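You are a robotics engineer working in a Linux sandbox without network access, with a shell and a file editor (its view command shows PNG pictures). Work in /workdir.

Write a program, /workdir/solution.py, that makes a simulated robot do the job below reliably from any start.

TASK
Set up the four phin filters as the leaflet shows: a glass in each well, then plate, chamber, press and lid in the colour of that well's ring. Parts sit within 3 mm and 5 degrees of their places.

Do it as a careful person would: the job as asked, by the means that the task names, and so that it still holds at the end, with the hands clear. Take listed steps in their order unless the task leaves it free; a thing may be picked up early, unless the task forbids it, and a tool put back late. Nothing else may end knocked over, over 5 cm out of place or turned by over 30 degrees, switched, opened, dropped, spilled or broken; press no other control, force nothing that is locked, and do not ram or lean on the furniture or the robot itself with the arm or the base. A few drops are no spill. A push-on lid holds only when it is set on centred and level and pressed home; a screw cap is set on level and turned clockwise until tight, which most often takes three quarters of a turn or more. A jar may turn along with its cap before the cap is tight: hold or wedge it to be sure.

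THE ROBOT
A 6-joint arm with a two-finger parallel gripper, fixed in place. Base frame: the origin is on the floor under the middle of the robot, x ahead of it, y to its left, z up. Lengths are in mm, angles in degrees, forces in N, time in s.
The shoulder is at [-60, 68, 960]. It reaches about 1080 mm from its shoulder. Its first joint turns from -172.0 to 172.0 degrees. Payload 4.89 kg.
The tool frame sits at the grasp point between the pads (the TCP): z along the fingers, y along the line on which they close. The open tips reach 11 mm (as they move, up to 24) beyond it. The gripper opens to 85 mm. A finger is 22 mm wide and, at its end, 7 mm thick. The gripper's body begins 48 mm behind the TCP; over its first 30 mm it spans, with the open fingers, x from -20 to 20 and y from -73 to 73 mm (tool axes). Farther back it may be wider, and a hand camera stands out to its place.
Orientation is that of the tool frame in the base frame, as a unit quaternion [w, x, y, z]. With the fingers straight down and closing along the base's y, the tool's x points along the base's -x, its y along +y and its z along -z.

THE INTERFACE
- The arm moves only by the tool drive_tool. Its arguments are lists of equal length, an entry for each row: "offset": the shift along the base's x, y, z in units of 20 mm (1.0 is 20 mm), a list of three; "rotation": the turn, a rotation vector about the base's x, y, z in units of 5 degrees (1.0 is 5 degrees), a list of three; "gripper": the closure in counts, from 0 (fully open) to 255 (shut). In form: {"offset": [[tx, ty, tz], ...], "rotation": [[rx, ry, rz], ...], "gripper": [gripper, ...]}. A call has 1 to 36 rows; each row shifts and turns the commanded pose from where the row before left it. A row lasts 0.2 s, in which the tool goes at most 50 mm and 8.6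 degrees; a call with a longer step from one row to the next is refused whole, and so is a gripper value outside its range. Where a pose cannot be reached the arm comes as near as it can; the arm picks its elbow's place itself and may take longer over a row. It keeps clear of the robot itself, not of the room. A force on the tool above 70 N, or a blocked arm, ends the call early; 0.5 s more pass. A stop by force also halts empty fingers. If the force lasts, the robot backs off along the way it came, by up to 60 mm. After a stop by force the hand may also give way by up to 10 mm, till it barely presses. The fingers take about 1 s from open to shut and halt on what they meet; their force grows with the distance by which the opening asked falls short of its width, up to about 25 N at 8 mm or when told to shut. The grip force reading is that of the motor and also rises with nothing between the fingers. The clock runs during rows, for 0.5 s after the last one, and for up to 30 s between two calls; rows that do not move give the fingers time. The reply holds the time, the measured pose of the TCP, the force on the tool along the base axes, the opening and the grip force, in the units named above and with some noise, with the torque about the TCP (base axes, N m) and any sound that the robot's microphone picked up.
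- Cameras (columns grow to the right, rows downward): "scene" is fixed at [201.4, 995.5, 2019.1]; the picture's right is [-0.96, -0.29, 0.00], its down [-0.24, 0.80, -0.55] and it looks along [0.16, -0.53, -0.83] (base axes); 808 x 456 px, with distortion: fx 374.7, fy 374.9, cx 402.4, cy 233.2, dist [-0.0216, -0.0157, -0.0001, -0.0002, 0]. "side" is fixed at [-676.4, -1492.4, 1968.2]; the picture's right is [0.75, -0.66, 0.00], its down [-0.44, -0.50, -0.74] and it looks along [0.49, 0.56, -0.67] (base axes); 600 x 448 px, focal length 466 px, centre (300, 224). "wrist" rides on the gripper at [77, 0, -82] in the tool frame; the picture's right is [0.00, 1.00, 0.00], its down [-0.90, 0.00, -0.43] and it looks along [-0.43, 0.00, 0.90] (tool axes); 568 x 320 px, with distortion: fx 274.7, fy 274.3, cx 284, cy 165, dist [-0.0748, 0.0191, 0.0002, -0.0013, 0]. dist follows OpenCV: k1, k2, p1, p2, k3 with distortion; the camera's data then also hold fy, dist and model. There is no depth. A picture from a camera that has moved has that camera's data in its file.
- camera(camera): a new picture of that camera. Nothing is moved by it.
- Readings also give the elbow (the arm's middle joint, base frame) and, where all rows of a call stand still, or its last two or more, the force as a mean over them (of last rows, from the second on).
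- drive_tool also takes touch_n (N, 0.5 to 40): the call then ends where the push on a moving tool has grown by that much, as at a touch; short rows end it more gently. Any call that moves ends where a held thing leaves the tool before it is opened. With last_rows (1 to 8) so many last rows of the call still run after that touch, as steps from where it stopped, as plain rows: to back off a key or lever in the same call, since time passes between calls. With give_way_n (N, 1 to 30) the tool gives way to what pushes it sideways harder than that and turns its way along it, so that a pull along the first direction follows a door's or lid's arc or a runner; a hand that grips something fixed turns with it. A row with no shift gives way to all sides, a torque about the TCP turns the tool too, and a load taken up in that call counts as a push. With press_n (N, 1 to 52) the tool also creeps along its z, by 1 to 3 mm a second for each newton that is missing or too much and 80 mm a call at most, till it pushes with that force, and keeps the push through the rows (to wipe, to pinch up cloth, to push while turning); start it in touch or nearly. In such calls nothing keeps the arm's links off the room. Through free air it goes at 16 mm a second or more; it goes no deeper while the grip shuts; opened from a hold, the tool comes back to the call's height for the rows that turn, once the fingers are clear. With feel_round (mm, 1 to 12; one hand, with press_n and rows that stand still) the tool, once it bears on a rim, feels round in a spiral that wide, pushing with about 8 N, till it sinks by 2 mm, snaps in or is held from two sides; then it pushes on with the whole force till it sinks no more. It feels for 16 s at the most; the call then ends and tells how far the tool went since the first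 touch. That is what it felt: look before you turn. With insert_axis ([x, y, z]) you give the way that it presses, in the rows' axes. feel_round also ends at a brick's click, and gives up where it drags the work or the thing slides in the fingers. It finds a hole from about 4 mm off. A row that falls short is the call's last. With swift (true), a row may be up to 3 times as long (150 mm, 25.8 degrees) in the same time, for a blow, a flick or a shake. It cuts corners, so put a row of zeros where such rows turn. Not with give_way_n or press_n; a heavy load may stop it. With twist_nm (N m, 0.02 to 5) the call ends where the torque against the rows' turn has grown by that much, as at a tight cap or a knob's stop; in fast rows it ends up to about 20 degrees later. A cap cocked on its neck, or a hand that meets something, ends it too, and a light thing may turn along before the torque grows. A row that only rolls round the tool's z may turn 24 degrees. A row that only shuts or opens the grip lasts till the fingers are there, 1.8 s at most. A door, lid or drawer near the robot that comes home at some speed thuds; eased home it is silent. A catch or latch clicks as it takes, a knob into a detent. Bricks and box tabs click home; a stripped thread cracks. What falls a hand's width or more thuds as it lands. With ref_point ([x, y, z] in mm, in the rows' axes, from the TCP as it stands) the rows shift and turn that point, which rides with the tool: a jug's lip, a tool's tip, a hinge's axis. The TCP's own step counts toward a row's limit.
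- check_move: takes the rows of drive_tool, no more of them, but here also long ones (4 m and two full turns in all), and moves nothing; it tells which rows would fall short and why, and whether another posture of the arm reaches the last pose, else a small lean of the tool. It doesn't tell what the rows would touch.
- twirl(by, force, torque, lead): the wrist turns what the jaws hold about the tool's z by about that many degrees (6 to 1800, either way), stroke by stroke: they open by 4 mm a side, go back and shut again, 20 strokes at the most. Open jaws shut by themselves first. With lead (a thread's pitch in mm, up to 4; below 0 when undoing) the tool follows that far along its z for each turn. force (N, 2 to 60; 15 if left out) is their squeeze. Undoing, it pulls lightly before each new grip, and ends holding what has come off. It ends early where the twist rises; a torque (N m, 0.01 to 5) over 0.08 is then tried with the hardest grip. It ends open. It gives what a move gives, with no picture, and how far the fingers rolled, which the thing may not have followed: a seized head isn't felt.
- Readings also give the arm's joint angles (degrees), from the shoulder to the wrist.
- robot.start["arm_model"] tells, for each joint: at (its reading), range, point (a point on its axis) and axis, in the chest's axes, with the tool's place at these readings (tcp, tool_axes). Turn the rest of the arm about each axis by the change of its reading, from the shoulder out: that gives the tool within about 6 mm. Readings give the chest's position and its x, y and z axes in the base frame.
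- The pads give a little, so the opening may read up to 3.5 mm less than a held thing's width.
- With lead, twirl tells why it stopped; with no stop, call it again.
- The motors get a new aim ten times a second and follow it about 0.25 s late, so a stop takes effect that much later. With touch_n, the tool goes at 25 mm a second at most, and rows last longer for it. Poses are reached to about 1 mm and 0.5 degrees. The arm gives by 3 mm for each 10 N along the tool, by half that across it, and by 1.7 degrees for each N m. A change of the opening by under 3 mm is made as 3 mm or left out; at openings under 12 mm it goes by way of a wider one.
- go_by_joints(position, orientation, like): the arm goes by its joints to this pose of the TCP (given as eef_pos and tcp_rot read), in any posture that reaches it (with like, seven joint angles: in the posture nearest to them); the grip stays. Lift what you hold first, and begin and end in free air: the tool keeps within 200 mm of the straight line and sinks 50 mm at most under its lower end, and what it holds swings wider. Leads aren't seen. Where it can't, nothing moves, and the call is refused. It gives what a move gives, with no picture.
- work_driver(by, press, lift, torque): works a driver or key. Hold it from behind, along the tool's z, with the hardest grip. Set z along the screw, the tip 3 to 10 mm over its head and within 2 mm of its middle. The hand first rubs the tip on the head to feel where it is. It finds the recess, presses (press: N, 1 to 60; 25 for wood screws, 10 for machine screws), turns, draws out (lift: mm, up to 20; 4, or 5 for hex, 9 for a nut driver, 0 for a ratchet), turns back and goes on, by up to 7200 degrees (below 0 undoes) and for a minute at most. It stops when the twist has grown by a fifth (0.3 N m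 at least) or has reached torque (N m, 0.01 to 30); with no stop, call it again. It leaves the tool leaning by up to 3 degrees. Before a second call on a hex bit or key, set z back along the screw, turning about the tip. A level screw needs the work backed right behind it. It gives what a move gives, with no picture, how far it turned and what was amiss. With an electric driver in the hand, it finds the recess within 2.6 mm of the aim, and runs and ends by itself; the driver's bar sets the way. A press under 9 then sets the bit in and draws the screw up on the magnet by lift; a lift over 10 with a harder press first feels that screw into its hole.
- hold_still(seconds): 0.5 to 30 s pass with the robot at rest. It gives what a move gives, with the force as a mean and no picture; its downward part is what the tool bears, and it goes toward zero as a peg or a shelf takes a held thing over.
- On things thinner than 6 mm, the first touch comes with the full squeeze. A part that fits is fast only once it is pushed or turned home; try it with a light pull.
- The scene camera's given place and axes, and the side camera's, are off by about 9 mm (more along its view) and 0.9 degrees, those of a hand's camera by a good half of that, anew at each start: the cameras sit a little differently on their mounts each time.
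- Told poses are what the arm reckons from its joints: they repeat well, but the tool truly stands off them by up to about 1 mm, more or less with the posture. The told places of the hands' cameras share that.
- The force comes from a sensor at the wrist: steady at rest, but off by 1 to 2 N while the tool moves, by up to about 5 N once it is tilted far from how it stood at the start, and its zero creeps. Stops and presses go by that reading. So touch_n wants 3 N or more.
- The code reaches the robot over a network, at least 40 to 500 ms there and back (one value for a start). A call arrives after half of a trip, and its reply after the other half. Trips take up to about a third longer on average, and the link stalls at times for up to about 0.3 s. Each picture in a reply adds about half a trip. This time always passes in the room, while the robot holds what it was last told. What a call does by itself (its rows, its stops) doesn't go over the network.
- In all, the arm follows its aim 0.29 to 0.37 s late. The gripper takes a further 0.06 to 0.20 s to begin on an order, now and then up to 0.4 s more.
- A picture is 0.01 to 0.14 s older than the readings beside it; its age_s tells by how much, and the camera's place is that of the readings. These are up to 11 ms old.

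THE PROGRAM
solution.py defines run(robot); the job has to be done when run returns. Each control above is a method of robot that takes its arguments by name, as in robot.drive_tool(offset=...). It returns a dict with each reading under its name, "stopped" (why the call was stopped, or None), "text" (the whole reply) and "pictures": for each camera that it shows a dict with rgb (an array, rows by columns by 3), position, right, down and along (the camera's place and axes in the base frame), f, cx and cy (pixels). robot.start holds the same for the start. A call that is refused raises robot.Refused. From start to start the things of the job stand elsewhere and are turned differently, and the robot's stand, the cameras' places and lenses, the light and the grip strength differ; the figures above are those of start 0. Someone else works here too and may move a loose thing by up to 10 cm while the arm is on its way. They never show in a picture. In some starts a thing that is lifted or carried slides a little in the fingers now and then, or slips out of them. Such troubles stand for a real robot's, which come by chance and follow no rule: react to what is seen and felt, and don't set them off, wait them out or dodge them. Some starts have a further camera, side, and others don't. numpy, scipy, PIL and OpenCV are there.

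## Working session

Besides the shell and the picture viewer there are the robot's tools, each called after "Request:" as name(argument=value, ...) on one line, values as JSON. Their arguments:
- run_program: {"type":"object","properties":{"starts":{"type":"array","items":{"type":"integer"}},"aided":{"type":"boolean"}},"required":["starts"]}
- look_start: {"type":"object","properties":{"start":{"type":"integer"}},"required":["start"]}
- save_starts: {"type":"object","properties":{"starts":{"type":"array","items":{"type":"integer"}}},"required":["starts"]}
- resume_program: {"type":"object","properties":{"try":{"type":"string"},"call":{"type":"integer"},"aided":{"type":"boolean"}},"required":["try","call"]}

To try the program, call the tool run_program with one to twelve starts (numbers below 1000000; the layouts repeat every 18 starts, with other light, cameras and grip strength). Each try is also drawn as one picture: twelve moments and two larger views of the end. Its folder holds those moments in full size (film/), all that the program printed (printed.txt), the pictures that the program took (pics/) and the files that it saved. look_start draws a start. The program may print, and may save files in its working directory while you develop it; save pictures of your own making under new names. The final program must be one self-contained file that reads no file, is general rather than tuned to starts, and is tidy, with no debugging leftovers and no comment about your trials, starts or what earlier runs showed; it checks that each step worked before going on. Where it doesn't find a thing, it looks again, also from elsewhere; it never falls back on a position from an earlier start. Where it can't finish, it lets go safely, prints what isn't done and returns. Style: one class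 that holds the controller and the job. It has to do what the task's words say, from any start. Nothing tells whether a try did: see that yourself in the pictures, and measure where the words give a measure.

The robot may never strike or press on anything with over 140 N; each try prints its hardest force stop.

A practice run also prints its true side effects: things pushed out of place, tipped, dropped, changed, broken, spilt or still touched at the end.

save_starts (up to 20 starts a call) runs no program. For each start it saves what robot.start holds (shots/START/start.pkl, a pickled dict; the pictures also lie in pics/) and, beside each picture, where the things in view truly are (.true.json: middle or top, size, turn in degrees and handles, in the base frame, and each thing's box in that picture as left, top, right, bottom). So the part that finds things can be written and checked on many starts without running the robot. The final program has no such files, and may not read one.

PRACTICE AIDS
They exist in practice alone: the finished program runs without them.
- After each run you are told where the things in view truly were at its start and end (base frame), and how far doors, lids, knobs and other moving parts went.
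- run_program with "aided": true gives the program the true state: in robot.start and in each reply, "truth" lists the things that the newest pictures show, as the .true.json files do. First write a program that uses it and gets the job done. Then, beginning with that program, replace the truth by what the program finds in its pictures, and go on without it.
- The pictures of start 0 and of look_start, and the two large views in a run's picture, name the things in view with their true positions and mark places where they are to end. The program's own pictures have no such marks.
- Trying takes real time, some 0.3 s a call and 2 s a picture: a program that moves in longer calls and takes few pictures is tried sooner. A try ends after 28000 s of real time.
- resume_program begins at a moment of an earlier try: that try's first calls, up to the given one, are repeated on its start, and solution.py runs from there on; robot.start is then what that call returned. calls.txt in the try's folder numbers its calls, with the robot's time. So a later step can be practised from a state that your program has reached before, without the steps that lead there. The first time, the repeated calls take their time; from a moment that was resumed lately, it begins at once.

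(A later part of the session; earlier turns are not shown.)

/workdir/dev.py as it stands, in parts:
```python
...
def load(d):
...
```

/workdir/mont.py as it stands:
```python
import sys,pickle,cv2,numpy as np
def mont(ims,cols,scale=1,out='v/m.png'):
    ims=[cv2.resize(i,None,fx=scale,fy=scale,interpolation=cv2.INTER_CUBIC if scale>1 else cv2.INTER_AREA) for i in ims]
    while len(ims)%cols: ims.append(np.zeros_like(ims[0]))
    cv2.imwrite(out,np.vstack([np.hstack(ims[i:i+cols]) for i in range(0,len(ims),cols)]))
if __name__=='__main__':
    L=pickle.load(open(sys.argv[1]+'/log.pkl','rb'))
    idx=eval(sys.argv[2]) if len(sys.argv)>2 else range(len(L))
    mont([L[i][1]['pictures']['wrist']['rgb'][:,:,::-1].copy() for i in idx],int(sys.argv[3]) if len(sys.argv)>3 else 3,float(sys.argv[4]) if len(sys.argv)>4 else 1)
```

```bash
cd /workdir && ls && cat vision.py
```

```text
cal0.py
cam0.py
dev.py
fix0.npy
kin.py
lib0.py
listing.py
mont.py
pics
prof0.py
rows.pkl
runs
shots
solution.py
start0
t1.py
t2.py
truth.py
v
vision.py
from collections import namedtuple
from functools import lru_cache
from types import SimpleNamespace as Record

import cv2
import numpy as np
from scipy.optimize import least_squares
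from scipy.spatial.transform import Rotation

UP = np.array([0.0, 0.0, 1.0])
COLOURS = ("red", "gold", "green", "blue")
ORDER = ("glass", "plate", "chamber", "press", "lid")

# Every part is a solid of revolution; points are (radius, height over its foot) in mm.
#   section: its cut outline      edges: circles that show as edges
#   walls: cones whose outlines show      marks: the edges by which it is searched for
#   paint: circles on which its colour is read
Shape = namedtuple("Shape", "section edges walls marks paint")
SHAPES = {
    "ring": Shape(
        section=(),
        edges=((38.2, 0), (26.3, 0)), walls=(),
        marks=((38.2, 0), (26.3, 0)), paint=((30, 0), (35, 0))),
    "glass": Shape(
        section=(),
        edges=((28, 75), (25.5, 75)), walls=(((24.5, 4), (28, 72)),),
        marks=((28, 75), (25.5, 75)), paint=((27, 75), (20, 75))),
    "plate": Shape(
        section=((0, 0), (23.5, 0), (23.5, 7), (38, 7), (38, 9.5), (27.5, 9.5), (27.5, 18),
                 (25.7, 18), (25.7, 9), (0, 9)),
        edges=((38, 7), (38, 9.5), (27.5, 18), (25.7, 18), (23.5, 0)), walls=(),
        marks=((38, 8.5), (26.5, 18)), paint=((34, 9.5), (26.5, 18), (23, 9))),
    "chamber": Shape(
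        section=((0, 0), (24, 0), (25, 53), (27.5, 53), (27.5, 54), (23, 54), (22.5, 3), (0, 3)),
        edges=((27.5, 54), (23, 54), (24, 0)), walls=(((24, 3), (25, 50)),),
        marks=((27.5, 54), (23, 54)), paint=((25.3, 54), (20, 54))),
    "press": Shape(
        section=((0, 0), (21, 0), (21, 3), (2.8, 3), (2.8, 30), (6, 30), (6, 42), (0, 42)),
        edges=((21, 0), (21, 3), (6, 42), (6, 30)), walls=(((2.8, 5), (2.8, 29)), ((6, 31), (6, 41))),
        marks=((21, 2), (21, 2), (6, 42)), paint=((19, 3), (3, 42), (3, 30))),
    "lid": Shape(
        section=((0, 0), (21.5, 0), (21.5, 5), (29, 5), (29, 6.5), (18, 10), (6.5, 12), (6.5, 24), (0, 24)),
        edges=((29, 5), (29, 6.5), (6.5, 24), (6.5, 12), (21.5, 0)), walls=(((6.5, 13), (6.5, 23)),),
        marks=((29, 6), (29, 6), (6.5, 22)), paint=((26, 7.5), (19, 10))),
}


def unit(v):
    return v / np.maximum(np.linalg.norm(v, axis=-1, keepdims=True), 1e-9)


def frame_of(axis):
    """A rotation matrix whose z is the given axis."""
    x = unit(np.cross([0, 1, 0], axis) if abs(axis[1]) < 0.9 else np.cross(axis, UP))
    return np.c_[x, np.cross(axis, x), axis]


def circle(radius, height, count):
    a = np.linspace(0, 2 * np.pi, count, endpoint=False)
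    return np.c_[radius * np.cos(a), radius * np.sin(a), np.full(count, float(height))]


def tip_reach(opening):
    """How far the finger tips stand beyond the TCP at an opening."""
    return np.interp(opening, (12, 18, 45, 55, 65, 85), (24.3, 24.2, 21.7, 19.9, 17.8, 11.1))


def finger_boxes(opening):
    """Boxes (lowest corner, highest corner) round the fingers, in the tool frame."""
    half, tip = opening / 2, tip_reach(opening)
    boxes = []
    for low, high in (((-12, half, tip - 40), (12, half + 12, tip)),
                      ((-18, half + 2, -60), (18, half + 32, tip - 38))):
        boxes += [(low, high), ((low[0], -high[1], low[2]), (high[0], -low[1], high[2]))]
    return np.array(boxes, float)


def make_view(picture, tcp, axes, opening, white):
    """A wrist picture with its gradients, its colour classes and the tool's pose."""
    rgb = picture["rgb"].astype(np.float32) / white.astype(np.float32)
    soft = cv2.GaussianBlur(rgb, (0, 0), 0.6)
    gradient = [cv2.Sobel(soft, cv2.CV_32F, *d, scale=1 / 8) for d in ((1, 0), (0, 1))]
    hue, sat, value = cv2.split(cv2.cvtColor(soft, cv2.COLOR_RGB2HSV))
    classes = np.dstack([
        ((hue > 335) | (hue < 8)) & (sat > 0.35) & (value > 45),
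        (hue > 28) & (hue < 62) & ((sat > 0.55) & (value > 60) | (sat > 0.2) & (value > 225)),
        (hue > 115) & (hue < 175) & (sat > 0.38) & (value > 25),
        (hue > 195) & (hue < 255) & (sat > 0.3) & (value > 45),
    ]).astype(np.float32)
    pale = ((hue > 65) & (hue < 190) & (sat > 0.05) & (sat < 0.38)).astype(np.float32)
    return Record(rgb=rgb, gradient=gradient, classes=classes, pale=pale, tcp=tcp, axes=axes, opening=opening,
                  focal=np.array([picture["f"], picture.get("fy", picture["f"])]),
                  centre=np.array([picture["cx"], picture["cy"]]) - 0.5,
                  dist=np.array(picture.get("dist", np.zeros(5)), float))


def mount_camera(view, place, turn):
    """Puts the view's camera at a place and turn given in the tool frame."""
    view.eye, view.cam = view.tcp + view.axes @ place, view.axes @ turn
    return view


def distort(view, x, y):
    k1, k2, p1, p2, k3 = view.dist
    r = np.minimum(x * x + y * y, 2.5)
    gain = 1 + r * (k1 + r * (k2 + r * k3))
    return x * gain + 2 * p1 * x * y + p2 * (r + 2 * x * x), y * gain + p1 * (r + 2 * y * y) + 2 * p2 * x * y


def project(view, points):
    q = (points - view.eye) @ view.cam
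    depth = np.maximum(q[..., 2], 1.0)
    x, y = np.clip(q[..., 0] / depth, -3, 3), np.clip(q[..., 1] / depth, -3, 3)
    return np.stack(distort(view, x, y), -1) * view.focal + view.centre


def rays(view, pixels):
    goal = (np.asarray(pixels, float) - view.centre) / view.focal
    q = goal.copy()
    for _ in range(8):
        q += goal - np.stack(distort(view, q[..., 0], q[..., 1]), -1)
    return unit(np.concatenate([q, np.ones_like(q[..., :1])], -1) @ view.cam.T)


def on_level(view, pixels, z):
    d = rays(view, pixels)
    return view.eye + d * (z - view.eye[2]) / np.minimum(d[..., 2:], -0.05)


def sample(image, pixels):
    grid = pixels.astype(np.float32)
    flat = grid.ndim == 2
    out = cv2.remap(image, grid[:, None] if flat else grid, None, cv2.INTER_LINEAR)
    return out[:, 0] if flat else out


def in_sight(view, points):
    """Which points lie in the picture and not behind a finger."""
    pixels = project(view, points)
    seen = ((pixels > 3) & (pixels < np.array(view.rgb.shape[1::-1]) - 4)).all(-1)
    eye = (view.eye - view.tcp) @ view.axes
    way = (points - view.eye) @ view.axes + 1e-9
    for low, high in finger_boxes(view.opening):
        a, b = (low - 1.2 - eye) / way, (high + 1.2 - eye) / way
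        enter, leave = np.minimum(a, b).max(-1), np.maximum(a, b).min(-1)
        seen &= ~((enter < leave) & (enter < 1) & (leave > 0))
    return seen


@lru_cache(None)
def solid(kind):
    """The part's section as a mask, four cells a millimetre, by height and radius."""
    mask = np.zeros((330, 170), np.uint8)
    if SHAPES[kind].section:
        cv2.fillPoly(mask, [np.round(np.array(SHAPES[kind].section) * 4 + (0, 4)).astype(np.int32)], 1)
    return cv2.erode(mask, np.ones((3, 3), np.uint8)).astype(bool)


def hidden_by(kind, points, eye):
    """Which points a part hides from the eye; all in the part's own frame."""
    path = points[:, None] + unit(eye - points)[:, None] * np.arange(0.5, 90, 0.6)[:, None]
    r = np.minimum(np.hypot(path[..., 0], path[..., 1]) * 4 + 0.5, 169).astype(int)
    z = np.clip(path[..., 2] * 4 + 4.5, 0, 329).astype(int)
    return solid(kind)[z, r].any(1)


def outline(view, kind, foot, axis=UP, cover=()):
    """The part's edge points that the view shows, in its own frame, and their normals in the picture."""
    frame = frame_of(axis)
    eye = (view.eye - foot) @ frame
    points, tangents = [], []
    for r, z in SHAPES[kind].edges:
        ring = circle(r, z, int(16 + 2 * r))
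        points.append(ring)
        tangents.append(np.cross(UP, ring) / r)
    for (r0, z0), (r1, z1) in SHAPES[kind].walls:
        cosine = (r0 + (r1 - r0) * (eye[2] - z0) / (z1 - z0)) / max(np.hypot(eye[0], eye[1]), 1e-6)
        for side in (-1, 1) if abs(cosine) < 0.85 else ():
            a = np.arctan2(eye[1], eye[0]) + side * np.arccos(cosine)
            ends = np.array([[r * np.cos(a), r * np.sin(a), z] for r, z in ((r0, z0), (r1, z1))])
            line = np.linspace(*ends, int((z1 - z0) / 3) + 2)
            points.append(line)
            tangents.append(np.tile(unit(ends[1] - ends[0]), (len(line), 1)))
    group = np.concatenate([np.full(len(p), i) for i, p in enumerate(points)])
    points, tangents = np.vstack(points), np.vstack(tangents)
    world = foot + points @ frame.T
    shown = ~hidden_by(kind, points, eye)
    for other, place in cover:
        shown &= ~hidden_by(other, world - place, view.eye - place)
    keep = shown & in_sight(view, world)
    along = unit(project(view, world + 0.1 * tangents @ frame.T) - project(view, world))
    return Record(points=points[keep], normals=(along[:, ::-1] * (1, -1))[keep], group=group[keep],
                  share=keep.sum() / max(shown.sum(), 1))


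def edge_peaks(view, pixels, normals, reach):
    """Edges that cross each normal: their offsets along it and their strengths (0 to 1), row by row."""
    steps = np.arange(-reach - 1, reach + 1.01, 0.5)
    grid = pixels[:, None] + steps[:, None] * normals[:, None]
    gx, gy = (sample(g, grid) for g in view.gradient)
    nx, ny = normals[:, 0, None, None], normals[:, 1, None, None]
    across = np.linalg.norm(gx * nx + gy * ny, axis=2)
    askew = np.linalg.norm(gx * ny - gy * nx, axis=2)[:, 2:-2]
    before, here, after = across[:, :-4], across[:, 2:-2], across[:, 4:]
    peak = (here > across[:, 1:-3]) & (here >= across[:, 3:-1])
    shift = np.clip(0.5 * (before - after) / np.minimum(before - 2 * here + after, -1e-6), -0.5, 0.5)
    strength = np.maximum(here - 1.5 * askew - 0.5, 0)
    strength = peak * strength / (strength + 5)
    best = np.argsort(-strength, axis=1)[:, :int(reach / 1.5) + 2]
    return np.take_along_axis(steps[2:-2] + shift, best, 1), np.take_along_axis(strength, best, 1)


def align(offsets, strengths, jacobian, error, doubt, blur):
    """The change of the parameters that lays the outline on the edges. `error` is how far the
    parameters now lie from what was expected, `doubt` how far they may."""
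    step = np.zeros(jacobian.shape[1])
    for width in np.geomspace(blur, 0.5, 10):
        miss = offsets - (jacobian @ step)[:, None]
        vote = strengths * np.exp(-0.5 * (miss / width) ** 2)
        vote /= vote.sum(1, keepdims=True) + 0.12
        weight = vote.sum(1) / (2 * width) ** 2
        pull = (vote * miss).sum(1) / (2 * width) ** 2
        normal = jacobian.T @ (jacobian * weight[:, None]) + np.diag(doubt ** -2.0)
        step += np.linalg.solve(normal, jacobian.T @ pull - (error + step) / doubt ** 2)
    return step


def agreement(offsets, strengths, shifts, width=0.9):
    """For each outline point, how well an edge lies at the given shift along its normal."""
    return (np.minimum(strengths * 2.5, 1) * np.exp(-0.5 * ((offsets - shifts[..., None]) / width) ** 2)).max(-1)


def fit_part(views, kind, foot, axis=UP, doubt=(5, 5, 0.01, 0.01, 0.01), search=3.0, cover=(), basis=np.eye(3)):
    """Fits a part's pose to the edges in some views. `doubt` bounds the shifts (mm) along the columns
    of `basis` and the tilts (degrees) about its first two; `search` is how far off the guess may be."""
    foot, axis, doubt = np.array(foot, float), np.array(axis, float), np.array(doubt, float)
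    error, result = np.zeros(5), Record(kind=kind, foot=foot, axis=axis, score=0.0, share=0.0)
    middle = max(z for _, z in SHAPES[kind].edges) * 0.8
    for stage in range(4):
        rows, shares = [], []
        for view in views:
            line = outline(view, kind, foot, axis, cover)
            shares.append(line.share)
            if len(line.points) < 20:
                continue
            world = foot + line.points @ frame_of(axis).T
            pixels = project(view, world)
            lever = world - foot - middle * axis
            moves = list(basis.T) + [np.radians(1) * np.cross(b, lever) for b in basis.T[:2]]
            jacobian = np.stack([((project(view, world + m) - pixels) * line.normals).sum(1) for m in moves], 1)
            reach = 3 + (np.ceil(search * np.abs(jacobian[:, :2]).max()) if stage == 0 else 0)
            rows.append((*edge_peaks(view, pixels, line.normals, reach), jacobian))
        if not rows:
            return result
        width = min(r[0].shape[1] for r in rows)
        offsets, strengths = (np.vstack([r[i][:, :width] for r in rows]) for i in (0, 1))
        jacobian = np.vstack([r[2] for r in rows])
        if stage == 0:
            spans = [np.linspace(-search, search, 2 * int(search / 0.7) + 1) if d > 1.5 else [0] for d in doubt[:3]]
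            grid = np.stack(np.meshgrid(*spans, [0], [0]), -1).reshape(-1, 5)
            fits = [agreement(offsets[::2], strengths[::2], g @ jacobian[::2].T, 1.2).mean(1)
                    for g in np.array_split(grid, len(grid) // 500 + 1)]
            step = grid[np.argmax(np.concatenate(fits))]
        elif stage < 3:
            step = align(offsets, strengths, jacobian, error, doubt, 1.4 if stage == 1 else 0.8)
        else:
            score = agreement(offsets, strengths, np.zeros(len(offsets))).mean()
            return Record(kind=kind, foot=foot, axis=axis, score=score, share=max(shares))
        error += step
        tilted = Rotation.from_rotvec(basis[:, :2] @ step[3:], degrees=True).apply(axis)
        foot, axis = foot + basis @ step[:3] + middle * (axis - tilted), tilted


def colour_shares(view, kind, foot, axis=UP):
    """The share of each colour, and last of the glass's tint, on the part's surface."""
    points = foot + np.vstack([circle(r, z, 24) for r, z in SHAPES[kind].paint]) @ frame_of(axis).T
    points = points[in_sight(view, points)]
    if len(points) < 8:
        return np.zeros(5)
    pixels = project(view, points)
    return np.r_[sample(view.classes, pixels).mean(0), sample(view.pale, pixels).mean()]


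def candidates(view, kind, level, around, span, count=8):
    """Places within `span` of `around` where an upright part of a kind may stand on a level."""
    cell = max(1.0, (view.eye[2] - level) / 250)
    ticks = np.arange(-span - 42, span + 42, cell)
    grid = np.stack(np.meshgrid(around[0] + ticks, around[1] + ticks, [0.0]), -1)[:, :, 0]
    total, fields = 0, {}
    for r, z in SHAPES[kind].marks:
        if z not in fields:
            plane = grid + (0, 0, level + z)
            flat = cv2.GaussianBlur(sample(view.rgb, project(view, plane)), (0, 0), 0.7)
            seen = cv2.resize(in_sight(view, plane[::3, ::3]).astype(np.float32), flat.shape[1::-1])
            gx, gy = (cv2.Sobel(flat, cv2.CV_32F, *d, scale=1 / 8) for d in ((1, 0), (0, 1)))
            power = (gx * gx + gy * gy).sum(2) + 9
            fields[z] = (seen * (gx * gx - gy * gy).sum(2) / power, seen * 2 * (gx * gy).sum(2) / power)
        half = int(r / cell) + 3
        x, y = np.meshgrid(*[np.arange(-half, half + 1, dtype=np.float32)] * 2)
        band = np.exp(-0.5 * ((np.hypot(x, y) - r / cell) / 0.9) ** 2)
        band /= band.sum()
        turn = 2 * np.arctan2(y, x)
        for field, wave in zip(fields[z], (np.cos(turn), np.sin(turn))):
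            total = total + cv2.filter2D(field, -1, band * wave, borderType=cv2.BORDER_CONSTANT)
    total /= len(SHAPES[kind].marks)
    peaks = (total == cv2.dilate(total, np.ones((11, 11), np.uint8))) & (total > 0.27)
    order = np.argsort(-total[peaks])[:count]
    return grid[peaks][order] + (0, 0, level), total[peaks][order]


def find_parts(view, kind, level, around, span, least=0.6):
    """Upright parts of a kind on a level, each with its colour (None for a glass)."""
    found = []
    for place in candidates(view, kind, level, around, span)[0]:
        shares = colour_shares(view, kind, place)
        if (shares[4] if kind == "glass" else shares[:4].max()) < 0.15:
            continue
        fit = fit_part([view], kind, place, doubt=(5, 5, 1, 0.01, 0.01))
        fit.colour = None if kind == "glass" else COLOURS[np.argmax(shares[:4])]
        fit.paint = shares
        if fit.score > least and fit.share > 0.5:
            found.append(fit)
    return found
```

```bash
cd /workdir && cat dev.py && cat kin.py && cat lib0.py && cat solution.py
```

```text
import pickle,glob,sys,time,importlib
import numpy as np, cv2
from vision import *
from mont import mont
np.set_printoptions(suppress=True,linewidth=200,precision=2)
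def load(d):
    L=pickle.load(open(d+'/log.pkl','rb')); from lib0 import rot_of
    A=[np.c_[p['right'],p['down'],p['along']] for p in (l[1]['pictures']['wrist'] for l in L)]
    M=Rotation.from_matrix([rot_of(l[2]).as_matrix().T@a for l,a in zip(L,A)]).mean()
    rgb=L[0][1]['pictures']['wrist']['rgb'].reshape(-1,3).astype(float); rgb=rgb[rgb.min(1)>50]; white=np.median(rgb/rgb.mean(1,keepdims=True),0)
    V=[]
    for l,a in zip(L,A):
        v=make_view(l[1]['pictures']['wrist'],np.array(l[2]['eef_pos']),(Rotation.from_matrix(a)*M.inv()).as_matrix(),l[2]['gripper_width'],white)
        v.name=l[0]; v.truth=l[1].get('truth'); mount_camera(v,np.array([77,0,-81.3]),M.as_matrix()); V.append(v)
    return V,M,white
def draw(v,fits,S=2):
    im=cv2.resize(np.clip(v.rgb[...,::-1],0,255).astype(np.uint8),None,fx=S,fy=S,interpolation=cv2.INTER_CUBIC)
    for f in fits:
        l=outline(v,f.kind,f.foot,f.axis)
        if not len(l.points): continue
        for u in project(v,f.foot+l.points@frame_of(f.axis).T): cv2.circle(im,(int(round((u[0]+.5)*S-.5)),int(round((u[1]+.5)*S-.5))),0 if S<3 else 1,(255,0,255),-1)
    return im
def calib(V,M,c0,verbose=False):
    obs=[]
    for v in V:
        seen={}
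        for p in candidates(v,'ring',756,c0,120)[0]:
            f=fit_part([v],'ring',p,doubt=(5,5,10,.01,.01),search=5); sh=colour_shares(v,'ring',f.foot)
            if f.score>.85 and f.share>.6 and sh[:4].max()>.5: obs.append((v,int(np.argmax(sh[:4])),(f.foot-v.eye)@v.cam))
    W=np.array([np.mean([v.eye+v.cam@q for v,k,q in obs if k==i],0) for i in range(4)])
    def res(x):
        R=(M*Rotation.from_rotvec(x[3:6],degrees=True)).as_matrix(); r=[]
        for v,k,q in obs:
            p=((np.r_[x[7+2*k:9+2*k],x[6]]-v.tcp)@v.axes-x[:3])@R; d=p-q; u=unit(q); r.append(d-0.8*u*(d@u))
        return np.concatenate(r)
    o=least_squares(res,np.r_[77,0,-81.3,0,0,0,756,W[:,:2].ravel()],loss='soft_l1',f_scale=.3); x=o.x
    R=(M*Rotation.from_rotvec(x[3:6],degrees=True)).as_matrix(); W=np.c_[x[7:].reshape(4,2),[x[6]]*4]
    sd=np.sqrt(np.diag(np.linalg.inv(o.jac.T@o.jac)))*0.2
    if verbose: print(len(obs),x[:7],'rms',o.fun.std().round(2),'c',W.mean(0)[:2]-c0[:2],'pitch',np.mean(np.linalg.norm(W-W.mean(0),axis=1))*2**.5,'sd',sd[:7], 'depth',np.mean([np.linalg.norm(((W[k]-v.tcp)@v.axes-x[:3]))-np.linalg.norm(q) for v,k,q in obs]).round(2))
    return x[:3],R,W
def loadcal(d,verbose=False):
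    V,M,white=load(d); c=np.array([t for t in V[0].truth if 'carrier' in t['name']][0]['centre'])
    p,R,W=calib([v for v in V if v.name in('cal','find')],M,c,verbose)
    for v in V: mount_camera(v,p,R)
    return V,W,(p,R)
import numpy as np
from lib0 import *
def ik(p,R):
    M=R.as_matrix(); z=M[:,2]; W=np.array(p,float)-242.1*z-[60,0,960]
    r=np.hypot(W[0],W[1]); q1=np.arctan2(W[1],W[0])-np.arcsin(134/r)
    n=np.array([-np.sin(q1),np.cos(q1),0]); e=np.array([np.cos(q1),np.sin(q1),0])
    a=np.cross(z,n); a/=np.linalg.norm(a)
    w=W-100*a; D=np.hypot(w@e,w[2])
    b=np.cross(a,z)
    q6=np.degrees(np.arctan2(M[:,0]@b,-M[:,0]@a))
    return np.degrees(q1),D,q6,np.degrees(np.arccos(-n@z))
if __name__=='__main__':
    print(ik([206.7,532.3,1036.1],DOWN))
    print(ik([549.2, 646.3, 972.6],Rot.from_quat([0.002, 0.976, 0.001,-0.218])))
    for p in [(610,844,745),(537,895,770),(389,893,755),(700,500,900),(760,480,1000)]:
        az=np.degrees(np.arctan2(p[1],p[0]-60))
        for t in [0,10,15,20,25,30]:
            print(p,t,[ (np.round(ik(p,orient(az+d,-t))[1:3]).tolist(), np.round(ik(p,orient(az+d+180,t))[1:3]).tolist()) for d in (-20,0,10)])
import numpy as np, pickle
from scipy.spatial.transform import Rotation as Rot
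DOWN=Rot.from_quat([0,1,0,0])
def rot_of(r):
    w,x,y,z=r['tcp_rot']; return Rot.from_quat([x,y,z,w])
def orient(yaw=0,pitch=0):
    return Rot.from_euler('z',yaw,degrees=True)*Rot.from_euler('y',pitch,degrees=True)*DOWN
class Arm:
    def __init__(s,robot):
        s.r=robot; s.last=robot.start; s.p=np.array(s.last['eef_pos'],float); s.R=rot_of(s.last); s.g=0; s.log=[]
    def move(s,p,R=None,g=None,step=45,still=1,**kw):
        if g is not None: s.g=g
        R=s.R if R is None else R
        p=np.array(p,float); d=p-s.p; rv=(R*s.R.inv()).as_rotvec(degrees=True)
        n=int(max(1,np.ceil(np.linalg.norm(d)/step),np.ceil(np.linalg.norm(rv)/8)))
        off=[list(d/n/20)]*n+[[0,0,0]]*still; ro=[list(rv/n/5)]*n+[[0,0,0]]*still
        for i in range(0,len(off),36):
            s.last=s.r.drive_tool(offset=off[i:i+36],rotation=ro[i:i+36],gripper=[int(s.g)]*len(off[i:i+36]),**kw)
        s.p=p; s.R=R
        L=s.last
        print('move',np.round(p,1),'->',L['eef_pos'],'ang',round(np.degrees((rot_of(L)*R.inv()).magnitude()),2),'F',L['force'],'w',L['gripper_width'],L['finger_force'],'t',L['time_s'],L['stopped'],list(L.get('pictures',{})))
        if L['stopped'] or 'out of reach' in L['text'] or np.linalg.norm(s.p-L['eef_pos'])>5: s.p=np.array(L['eef_pos'],float); s.R=rot_of(L); print(L['text'])
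        return L
    def snap(s,name='',cam='wrist'):
        r=s.r.camera(camera=cam); s.log.append((name,r,s.last)); return r
    def look(s,target,dist,yaw,elev,name=''):
        # camera looks at target from dist, with view elev degrees below the horizontal
        pitch=(elev-64.5)
        R=orient(yaw,pitch); ax=R.apply([-0.43,0,0.9028]); c=np.array(target)-ax*dist
        s.move(c-R.apply([77,0,-82]),R); return s.snap(name)
    def save(s): pickle.dump(s.log,open('log.pkl','wb'))
import numpy as np, pickle
from scipy.spatial.transform import Rotation as Rot
DOWN=Rot.from_quat([0,1,0,0])
def rot_of(r):
    w,x,y,z=r['tcp_rot']; return Rot.from_quat([x,y,z,w])
def orient(yaw=0,pitch=0):
    return Rot.from_euler('z',yaw,degrees=True)*Rot.from_euler('y',pitch,degrees=True)*DOWN
class Arm:
    def __init__(s,robot):
        s.r=robot; s.last=robot.start; s.p=np.array(s.last['eef_pos'],float); s.R=rot_of(s.last); s.g=0; s.log=[]
    def move(s,p,R=None,g=None,step=45,still=1,**kw):
        if g is not None: s.g=g
        R=s.R if R is None else R
        p=np.array(p,float); d=p-s.p; rv=(R*s.R.inv()).as_rotvec(degrees=True)
        n=int(max(1,np.ceil(np.linalg.norm(d)/step),np.ceil(np.linalg.norm(rv)/8)))
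        off=[list(d/n/20)]*n+[[0,0,0]]*still; ro=[list(rv/n/5)]*n+[[0,0,0]]*still
        for i in range(0,len(off),36):
            s.last=s.r.drive_tool(offset=off[i:i+36],rotation=ro[i:i+36],gripper=[int(s.g)]*len(off[i:i+36]),**kw)
        s.p=p; s.R=R
        L=s.last
        print('move',np.round(p,1),'->',L['eef_pos'],'ang',round(np.degrees((rot_of(L)*R.inv()).magnitude()),2),'F',L['force'],'w',L['gripper_width'],L['finger_force'],'t',L['time_s'],L['stopped'],list(L.get('pictures',{})))
        if L['stopped'] or 'out of reach' in L['text'] or np.linalg.norm(s.p-L['eef_pos'])>5: s.p=np.array(L['eef_pos'],float); s.R=rot_of(L); print(L['text'])
        return L
    def snap(s,name='',cam='wrist'):
        r=s.r.camera(camera=cam); s.log.append((name,r,s.last)); return r
    def look(s,target,dist,yaw,elev,name=''):
        # camera looks at target from dist, with view elev degrees below the horizontal
        pitch=(elev-64.5)
        R=orient(yaw,pitch); ax=R.apply([-0.43,0,0.9028]); c=np.array(target)-ax*dist
        s.move(c-R.apply([77,0,-82]),R); return s.snap(name)
    def save(s): pickle.dump(s.log,open('log.pkl','wb'))
def run(robot):
    import builtins
    pr=builtins.print; builtins.print=lambda *a,**k: None
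    a=Arm(robot)
    a.move([a.p[0],a.p[1],1040])
    a.move([480,380,1040],orient(15,10)); r=a.snap('find')
    T=r['truth']; C=np.array([t for t in T if 'carrier' in t['name']][0]['centre'])+[0,0,13]
    for yaw,el,d in [(0,90,230),(-50,64.5,240),(40,50,230),(100,64.5,240),(170,85,240)]:
        a.look(C,d,yaw,el,'cal')
    a.move([C[0]-30,C[1],950],orient(90))
    a.move([C[0]-30,C[1],950],orient(0))
    a.move([500,C[1]-300,990],orient(0,15)); a.snap('survey')
    for t in [t for t in T if t['name'] in('phin glass','gold phin chamber','gold phin lid')][1:]:
        c=t['centre']; a.move([c[0],c[1],900],orient(0)); a.move([c[0]+10,c[1],t['foot_top_z'][1]+50]); a.snap('pre '+t['name']);a.move([c[0],c[1],900])
    a.move([500,600,950],orient(0))
    a.move([470,C[1]+200,970],orient(0,0)); a.snap('survey')
    for t in [t for t in T if t['name'] in('blue phin plate','red phin press')]:
        c=t['centre']; a.move([c[0],c[1],t['foot_top_z'][1]+70]); a.snap('pre '+t['name'])
    a.move([500,600,900],orient(-60))
    a.move([520,700,900],orient(-115,25)); a.snap('survey')
    for t in [t for t in T if t['name'] in('red phin plate',)]:
        c=t['centre']; a.move([c[0]-30,c[1]-40,830]); a.snap('pre '+t['name'])
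    a.save()
    builtins.print=pr
```

View /workdir/start0/pics/000_scene.png

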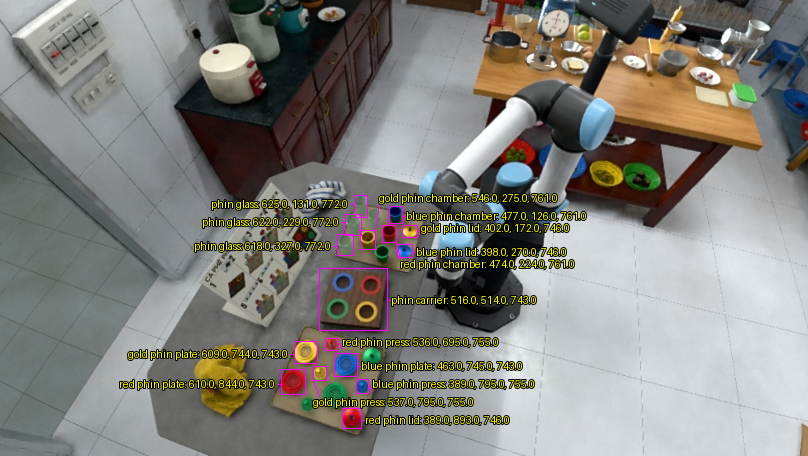

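```bash
cd /workdir && ls runs runs/005_start0 && python3 -c "
import pickle
L=pickle.load(open('runs/005_start0/log.pkl','rb'))
for i,l in enumerate(L): print(i,l[0],l[2]['eef_pos'],l[2]['tcp_rot'],l[2]['gripper_width'])
print(L[0][2].keys()); print(L[0][2]['text']); print(L[0][1]['text']); print({k:v for k,v in L[0][1]['pictures']['wrist'].items() if k!='rgb'})
"
```

```text
runs:
002_start0
003_start0
004_start0
005_start0
006_start19
006_start22
006_start24
006_start26
006_start27
006_start30
006_start31
006_start33
006_start35

runs/005_start0:
calls.txt
film
film.png
log.pkl
pics
printed.txt
solution.py
0 pre glass blue [617.9, 325.7, 863.6] [0.0, 0.0, 1.0, 0.0] 74.4
1 at glass blue [618.1, 325.8, 803.9] [0.0, 0.0, 1.0, 0.0] 74.4
2 grip glass blue [618.0, 325.9, 804.1] [0.0, 0.0, 1.0, 0.0] 56.4
3 lift glass blue [618.2, 325.8, 843.9] [0.0, 0.0, 1.0, 0.0] 56.4
4 hover glass blue [626.3, 470.0, 894.7] [0.0, 0.0, 1.0, 0.001] 56.4
5 over glass blue [576.5, 469.7, 837.5] [0.0, 0.0, 1.0, 0.001] 56.4
6 set glass blue [576.8, 469.9, 812.1] [0.001, 0.0, 1.0, 0.0] 56.4
7 left glass blue [576.3, 470.0, 872.1] [0.001, 0.0, 1.0, 0.001] 63.6
8 pre glass red [621.8, 227.5, 864.0] [0.001, 0.0, 1.0, 0.0] 74.4
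9 at glass red [622.0, 227.6, 803.7] [0.001, 0.0, 1.0, 0.0] 74.4
10 grip glass red [622.0, 227.9, 804.0] [0.001, 0.0, 1.0, 0.001] 56.4
11 lift glass red [622.1, 227.9, 843.6] [0.001, 0.0, 1.0, 0.001] 56.4
12 hover glass red [523.3, 451.8, 894.3] [0.001, 0.0, 1.0, 0.001] 56.4
13 over glass red [473.8, 451.9, 837.7] [-0.001, 0.0, 1.0, 0.0] 56.4
14 set glass red [473.9, 451.8, 811.8] [-0.001, 0.0, 1.0, 0.0] 56.4
15 left glass red [473.7, 451.7, 872.3] [-0.001, 0.0, 1.0, 0.0] 63.6
16 pre glass gold [624.5, 129.1, 863.9] [-0.001, 0.0, 1.0, 0.0] 74.4
17 at glass gold [624.7, 129.6, 804.3] [-0.001, 0.0, 1.0, 0.0] 74.4
18 grip glass gold [624.6, 129.9, 804.5] [-0.001, 0.0, 1.0, -0.001] 56.4
19 lift glass gold [624.3, 129.7, 844.3] [-0.001, 0.0, 1.0, 0.0] 56.4
20 hover glass gold [505.9, 554.9, 894.7] [-0.001, 0.0, 1.0, 0.001] 56.4
21 over glass gold [455.2, 554.2, 837.6] [-0.001, 0.0, 1.0, 0.0] 56.4
22 set glass gold [455.9, 554.4, 812.4] [0.0, 0.0, 1.0, 0.0] 56.4
23 left glass gold [455.8, 554.3, 872.0] [0.0, 0.0, 1.0, 0.0] 63.6
24 pre plate blue [463.0, 743.5, 824.3] [-0.001, 0.0, 1.0, 0.0] 73.5
25 at plate blue [462.7, 743.7, 764.6] [-0.001, 0.0, 1.0, 0.0] 73.5
26 grip plate blue [462.6, 743.8, 764.8] [-0.001, 0.0, 1.0, 0.0] 56.1
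27 lift plate blue [462.8, 743.6, 804.4] [-0.001, 0.0, 1.0, 0.0] 56.1
28 hover plate blue [626.3, 469.5, 903.3] [-0.001, 0.0, 1.0, 0.0] 56.1
29 over plate blue [576.0, 469.8, 866.3] [0.0, 0.0, 1.0, 0.0] 56.1
30 set plate blue [576.0, 469.8, 841.0] [0.0, 0.0, 1.0, 0.0] 56.1
31 left plate blue [575.8, 469.7, 901.0] [0.0, 0.0, 1.0, 0.0] 62.1
32 pre plate red [495.4, 603.3, 949.6] [-0.102, 0.926, 0.325, 0.165] 73.2
33 at plate red [495.9, 603.1, 890.5] [-0.103, 0.926, 0.325, 0.166] 73.2
34 grip plate red [495.9, 603.0, 890.5] [-0.103, 0.926, 0.325, 0.166] 0.0
35 lift plate red [495.4, 603.1, 930.5] [-0.103, 0.926, 0.325, 0.166] 0.0
36 hover plate red [462.2, 503.7, 905.3] [-0.073, 0.932, 0.293, 0.199] 0.0
37 over plate red [463.2, 488.5, 899.1] [-0.071, 0.935, 0.284, 0.199] 0.0
38 set plate red [463.3, 488.6, 863.7] [-0.07, 0.935, 0.284, 0.2] 0.0
39 left plate red [463.1, 488.6, 923.9] [-0.07, 0.935, 0.284, 0.2] 62.4
40 pre chamber blue [476.6, 124.5, 846.5] [0.001, 0.002, 1.0, 0.0] 69.3
41 at chamber blue [477.1, 124.7, 786.4] [0.001, 0.002, 1.0, 0.0] 69.3
42 grip chamber blue [476.2, 124.6, 786.7] [0.001, 0.002, 1.0, 0.001] 51.6
43 lift chamber blue [476.7, 124.8, 826.7] [0.001, 0.002, 1.0, 0.001] 51.6
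44 hover chamber blue [626.2, 470.6, 934.3] [0.002, 0.002, 1.0, 0.001] 51.6
45 over chamber blue [576.3, 470.5, 897.7] [0.002, 0.002, 1.0, 0.001] 51.6
46 set chamber blue [576.5, 470.7, 871.5] [0.002, 0.002, 1.0, 0.001] 51.6
47 left chamber blue [576.0, 470.5, 931.7] [0.002, 0.002, 1.0, 0.001] 58.5
48 pre chamber red [474.4, 222.9, 846.9] [0.002, 0.002, 1.0, 0.001] 69.3
49 at chamber red [473.5, 222.4, 786.8] [0.002, 0.002, 1.0, 0.001] 69.3
50 grip chamber red [473.5, 222.5, 787.2] [0.002, 0.002, 1.0, 0.001] 51.6
51 lift chamber red [474.3, 223.0, 827.2] [0.002, 0.002, 1.0, 0.001] 51.6
52 hover chamber red [523.6, 453.4, 934.5] [0.002, 0.002, 1.0, 0.001] 51.6
53 over chamber red [473.7, 453.1, 897.9] [0.002, 0.002, 1.0, 0.001] 51.6
54 set chamber red [473.8, 452.9, 862.5] [0.002, 0.002, 1.0, 0.001] 51.6
55 left chamber red [473.7, 452.9, 922.7] [0.002, 0.002, 1.0, 0.001] 58.5
56 pre press blue [389.3, 794.4, 850.3] [0.001, 0.002, 1.0, 0.0] 30.3
57 at press blue [389.0, 794.7, 790.5] [0.001, 0.002, 1.0, 0.001] 30.3
58 grip press blue [389.0, 794.6, 790.5] [0.002, 0.002, 1.0, 0.001] 12.9
59 lift press blue [389.0, 794.6, 830.3] [0.001, 0.002, 1.0, 0.001] 12.9
60 hover press blue [626.8, 470.5, 940.2] [0.002, 0.002, 1.0, 0.001] 12.9
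61 over press blue [577.2, 471.3, 930.2] [0.002, 0.002, 1.0, 0.001] 12.9
62 set press blue [577.1, 471.2, 878.5] [0.002, 0.002, 1.0, 0.001] 12.9
63 left press blue [576.4, 471.2, 938.4] [0.002, 0.002, 1.0, 0.001] 18.0
64 pre press red [536.2, 695.4, 849.6] [0.001, 0.002, 1.0, 0.001] 29.7
65 at press red [536.4, 695.6, 835.8] [0.002, 0.002, 1.0, 0.001] 30.0
66 grip press red [536.3, 695.6, 835.8] [0.002, 0.002, 1.0, 0.001] 12.9
67 lift press red [536.4, 695.4, 876.1] [0.002, 0.002, 1.0, 0.001] 12.9
68 hover press red [524.1, 454.3, 940.0] [0.002, 0.002, 1.0, 0.001] 12.9
69 over press red [474.5, 453.7, 929.8] [0.0, 0.002, 1.0, 0.0] 12.9
70 set press red [474.7, 453.8, 867.9] [0.0, 0.002, 1.0, 0.0] 12.9
71 left press red [474.4, 453.4, 926.9] [0.0, 0.002, 1.0, 0.0] 17.7
72 pre lid blue [405.6, 273.3, 873.0] [0.007, 0.002, 1.0, 0.004] 27.9
73 at lid blue [405.5, 273.1, 872.3] [0.009, 0.002, 1.0, 0.004] 31.2
74 grip lid blue [405.0, 273.0, 872.9] [0.01, 0.002, 1.0, 0.001] 13.2
75 lift lid blue [405.0, 273.0, 912.5] [0.008, 0.002, 1.0, 0.001] 12.9
76 hover lid blue [625.6, 469.9, 969.0] [0.002, 0.002, 1.0, -0.002] 12.9
77 over lid blue [575.6, 469.0, 932.2] [0.002, 0.002, 1.0, -0.002] 12.9
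78 set lid blue [575.9, 469.1, 897.2] [0.002, 0.002, 1.0, -0.002] 12.9
79 left lid blue [575.9, 469.6, 956.7] [0.002, 0.002, 1.0, -0.002] 19.5
80 pre lid red [477.6, 596.6, 951.7] [-0.052, 0.939, 0.333, 0.072] 30.9
81 at lid red [477.4, 596.5, 891.6] [-0.053, 0.939, 0.333, 0.072] 30.9
82 grip lid red [477.4, 596.5, 891.8] [-0.053, 0.939, 0.333, 0.072] 0.0
83 lift lid red [477.3, 596.5, 931.7] [-0.054, 0.939, 0.333, 0.07] 0.0
84 hover lid red [418.9, 471.5, 961.8] [-0.037, 0.947, 0.303, 0.096] 0.0
85 over lid red [432.3, 466.9, 958.8] [-0.035, 0.951, 0.29, 0.096] 0.0
86 set lid red [432.5, 466.9, 923.9] [-0.034, 0.951, 0.29, 0.096] 0.0
87 left lid red [432.5, 466.9, 983.6] [-0.034, 0.951, 0.29, 0.096] 20.1
88 end [486.3, 511.1, 1000.4] [-0.001, 0.0, 1.0, -0.001] 84.9
dict_keys(['stopped', 'text', 'time_s', 'eef_pos', 'tcp_rot', 'force', 'moment', 'gripper_width', 'finger_force', 'joint angles', 'elbow', "joints allow a turn about the tool's z of", 'chest position', 'chest axes', 'truth', 'pictures'])
time_s: 6.1
eef_pos: [617.9, 325.7, 863.6]
tcp_rot: [0.0, 0.0, 1.0, 0.0]
force: [-0.3, 0.1, 0.0]
moment: [0.0, -0.04, 0.02]
gripper_width: 74.4
finger_force: 0.0
joint angles: [18.3, 29.6, 0.0, 95.2, 124.8, 90.0, 18.3]
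elbow: [257.1, 72.9, 1329.1]
joints allow a turn about the tool's z of: [150.0, -190.0]
chest position: [0.1, 0.2, 960.1]
chest axes: [[1.0, 0.0, 0.0], [0.0, 1.0, 0.0], [0.0, 0.0, 1.0]]
taken
{'position': array([541.5, 324.3, 944.8]), 'right': array([-3.e-04,  1.e+00, -2.e-04]), 'down': array([9.027e-01, 3.000e-04, 4.302e-01]), 'along': array([ 4.302e-01, -1.000e-04, -9.027e-01]), 'f': 274.7, 'cx': 284.0, 'cy': 165.0, 'fy': 274.3, 'dist': array([-0.0748,  0.0191,  0.0002, -0.0013,  0.    ]), 'model': 'radial', 'age_s': 0.036}
```

```bash
cd /workdir && cat mont.py && cat > t3.py <<'E'
from dev import *
V3,M3,w=load('runs/003_start0')
V,M,white=load('runs/005_start0')
idx=[3,4,5,27,28,29,43,44,45,59,60,61,63,47,31]
mont([np.clip(V[i].rgb[...,::-1],0,255).astype(np.uint8) for i in idx],3,1.0)
E
python3 t3.py
```

```text
import sys,pickle,cv2,numpy as np
def mont(ims,cols,scale=1,out='v/m.png'):
    ims=[cv2.resize(i,None,fx=scale,fy=scale,interpolation=cv2.INTER_CUBIC if scale>1 else cv2.INTER_AREA) for i in ims]
    while len(ims)%cols: ims.append(np.zeros_like(ims[0]))
    cv2.imwrite(out,np.vstack([np.hstack(ims[i:i+cols]) for i in range(0,len(ims),cols)]))
if __name__=='__main__':
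    L=pickle.load(open(sys.argv[1]+'/log.pkl','rb'))
    idx=eval(sys.argv[2]) if len(sys.argv)>2 else range(len(L))
    mont([L[i][1]['pictures']['wrist']['rgb'][:,:,::-1].copy() for i in idx],int(sys.argv[3]) if len(sys.argv)>3 else 3,float(sys.argv[4]) if len(sys.argv)>4 else 1)
```

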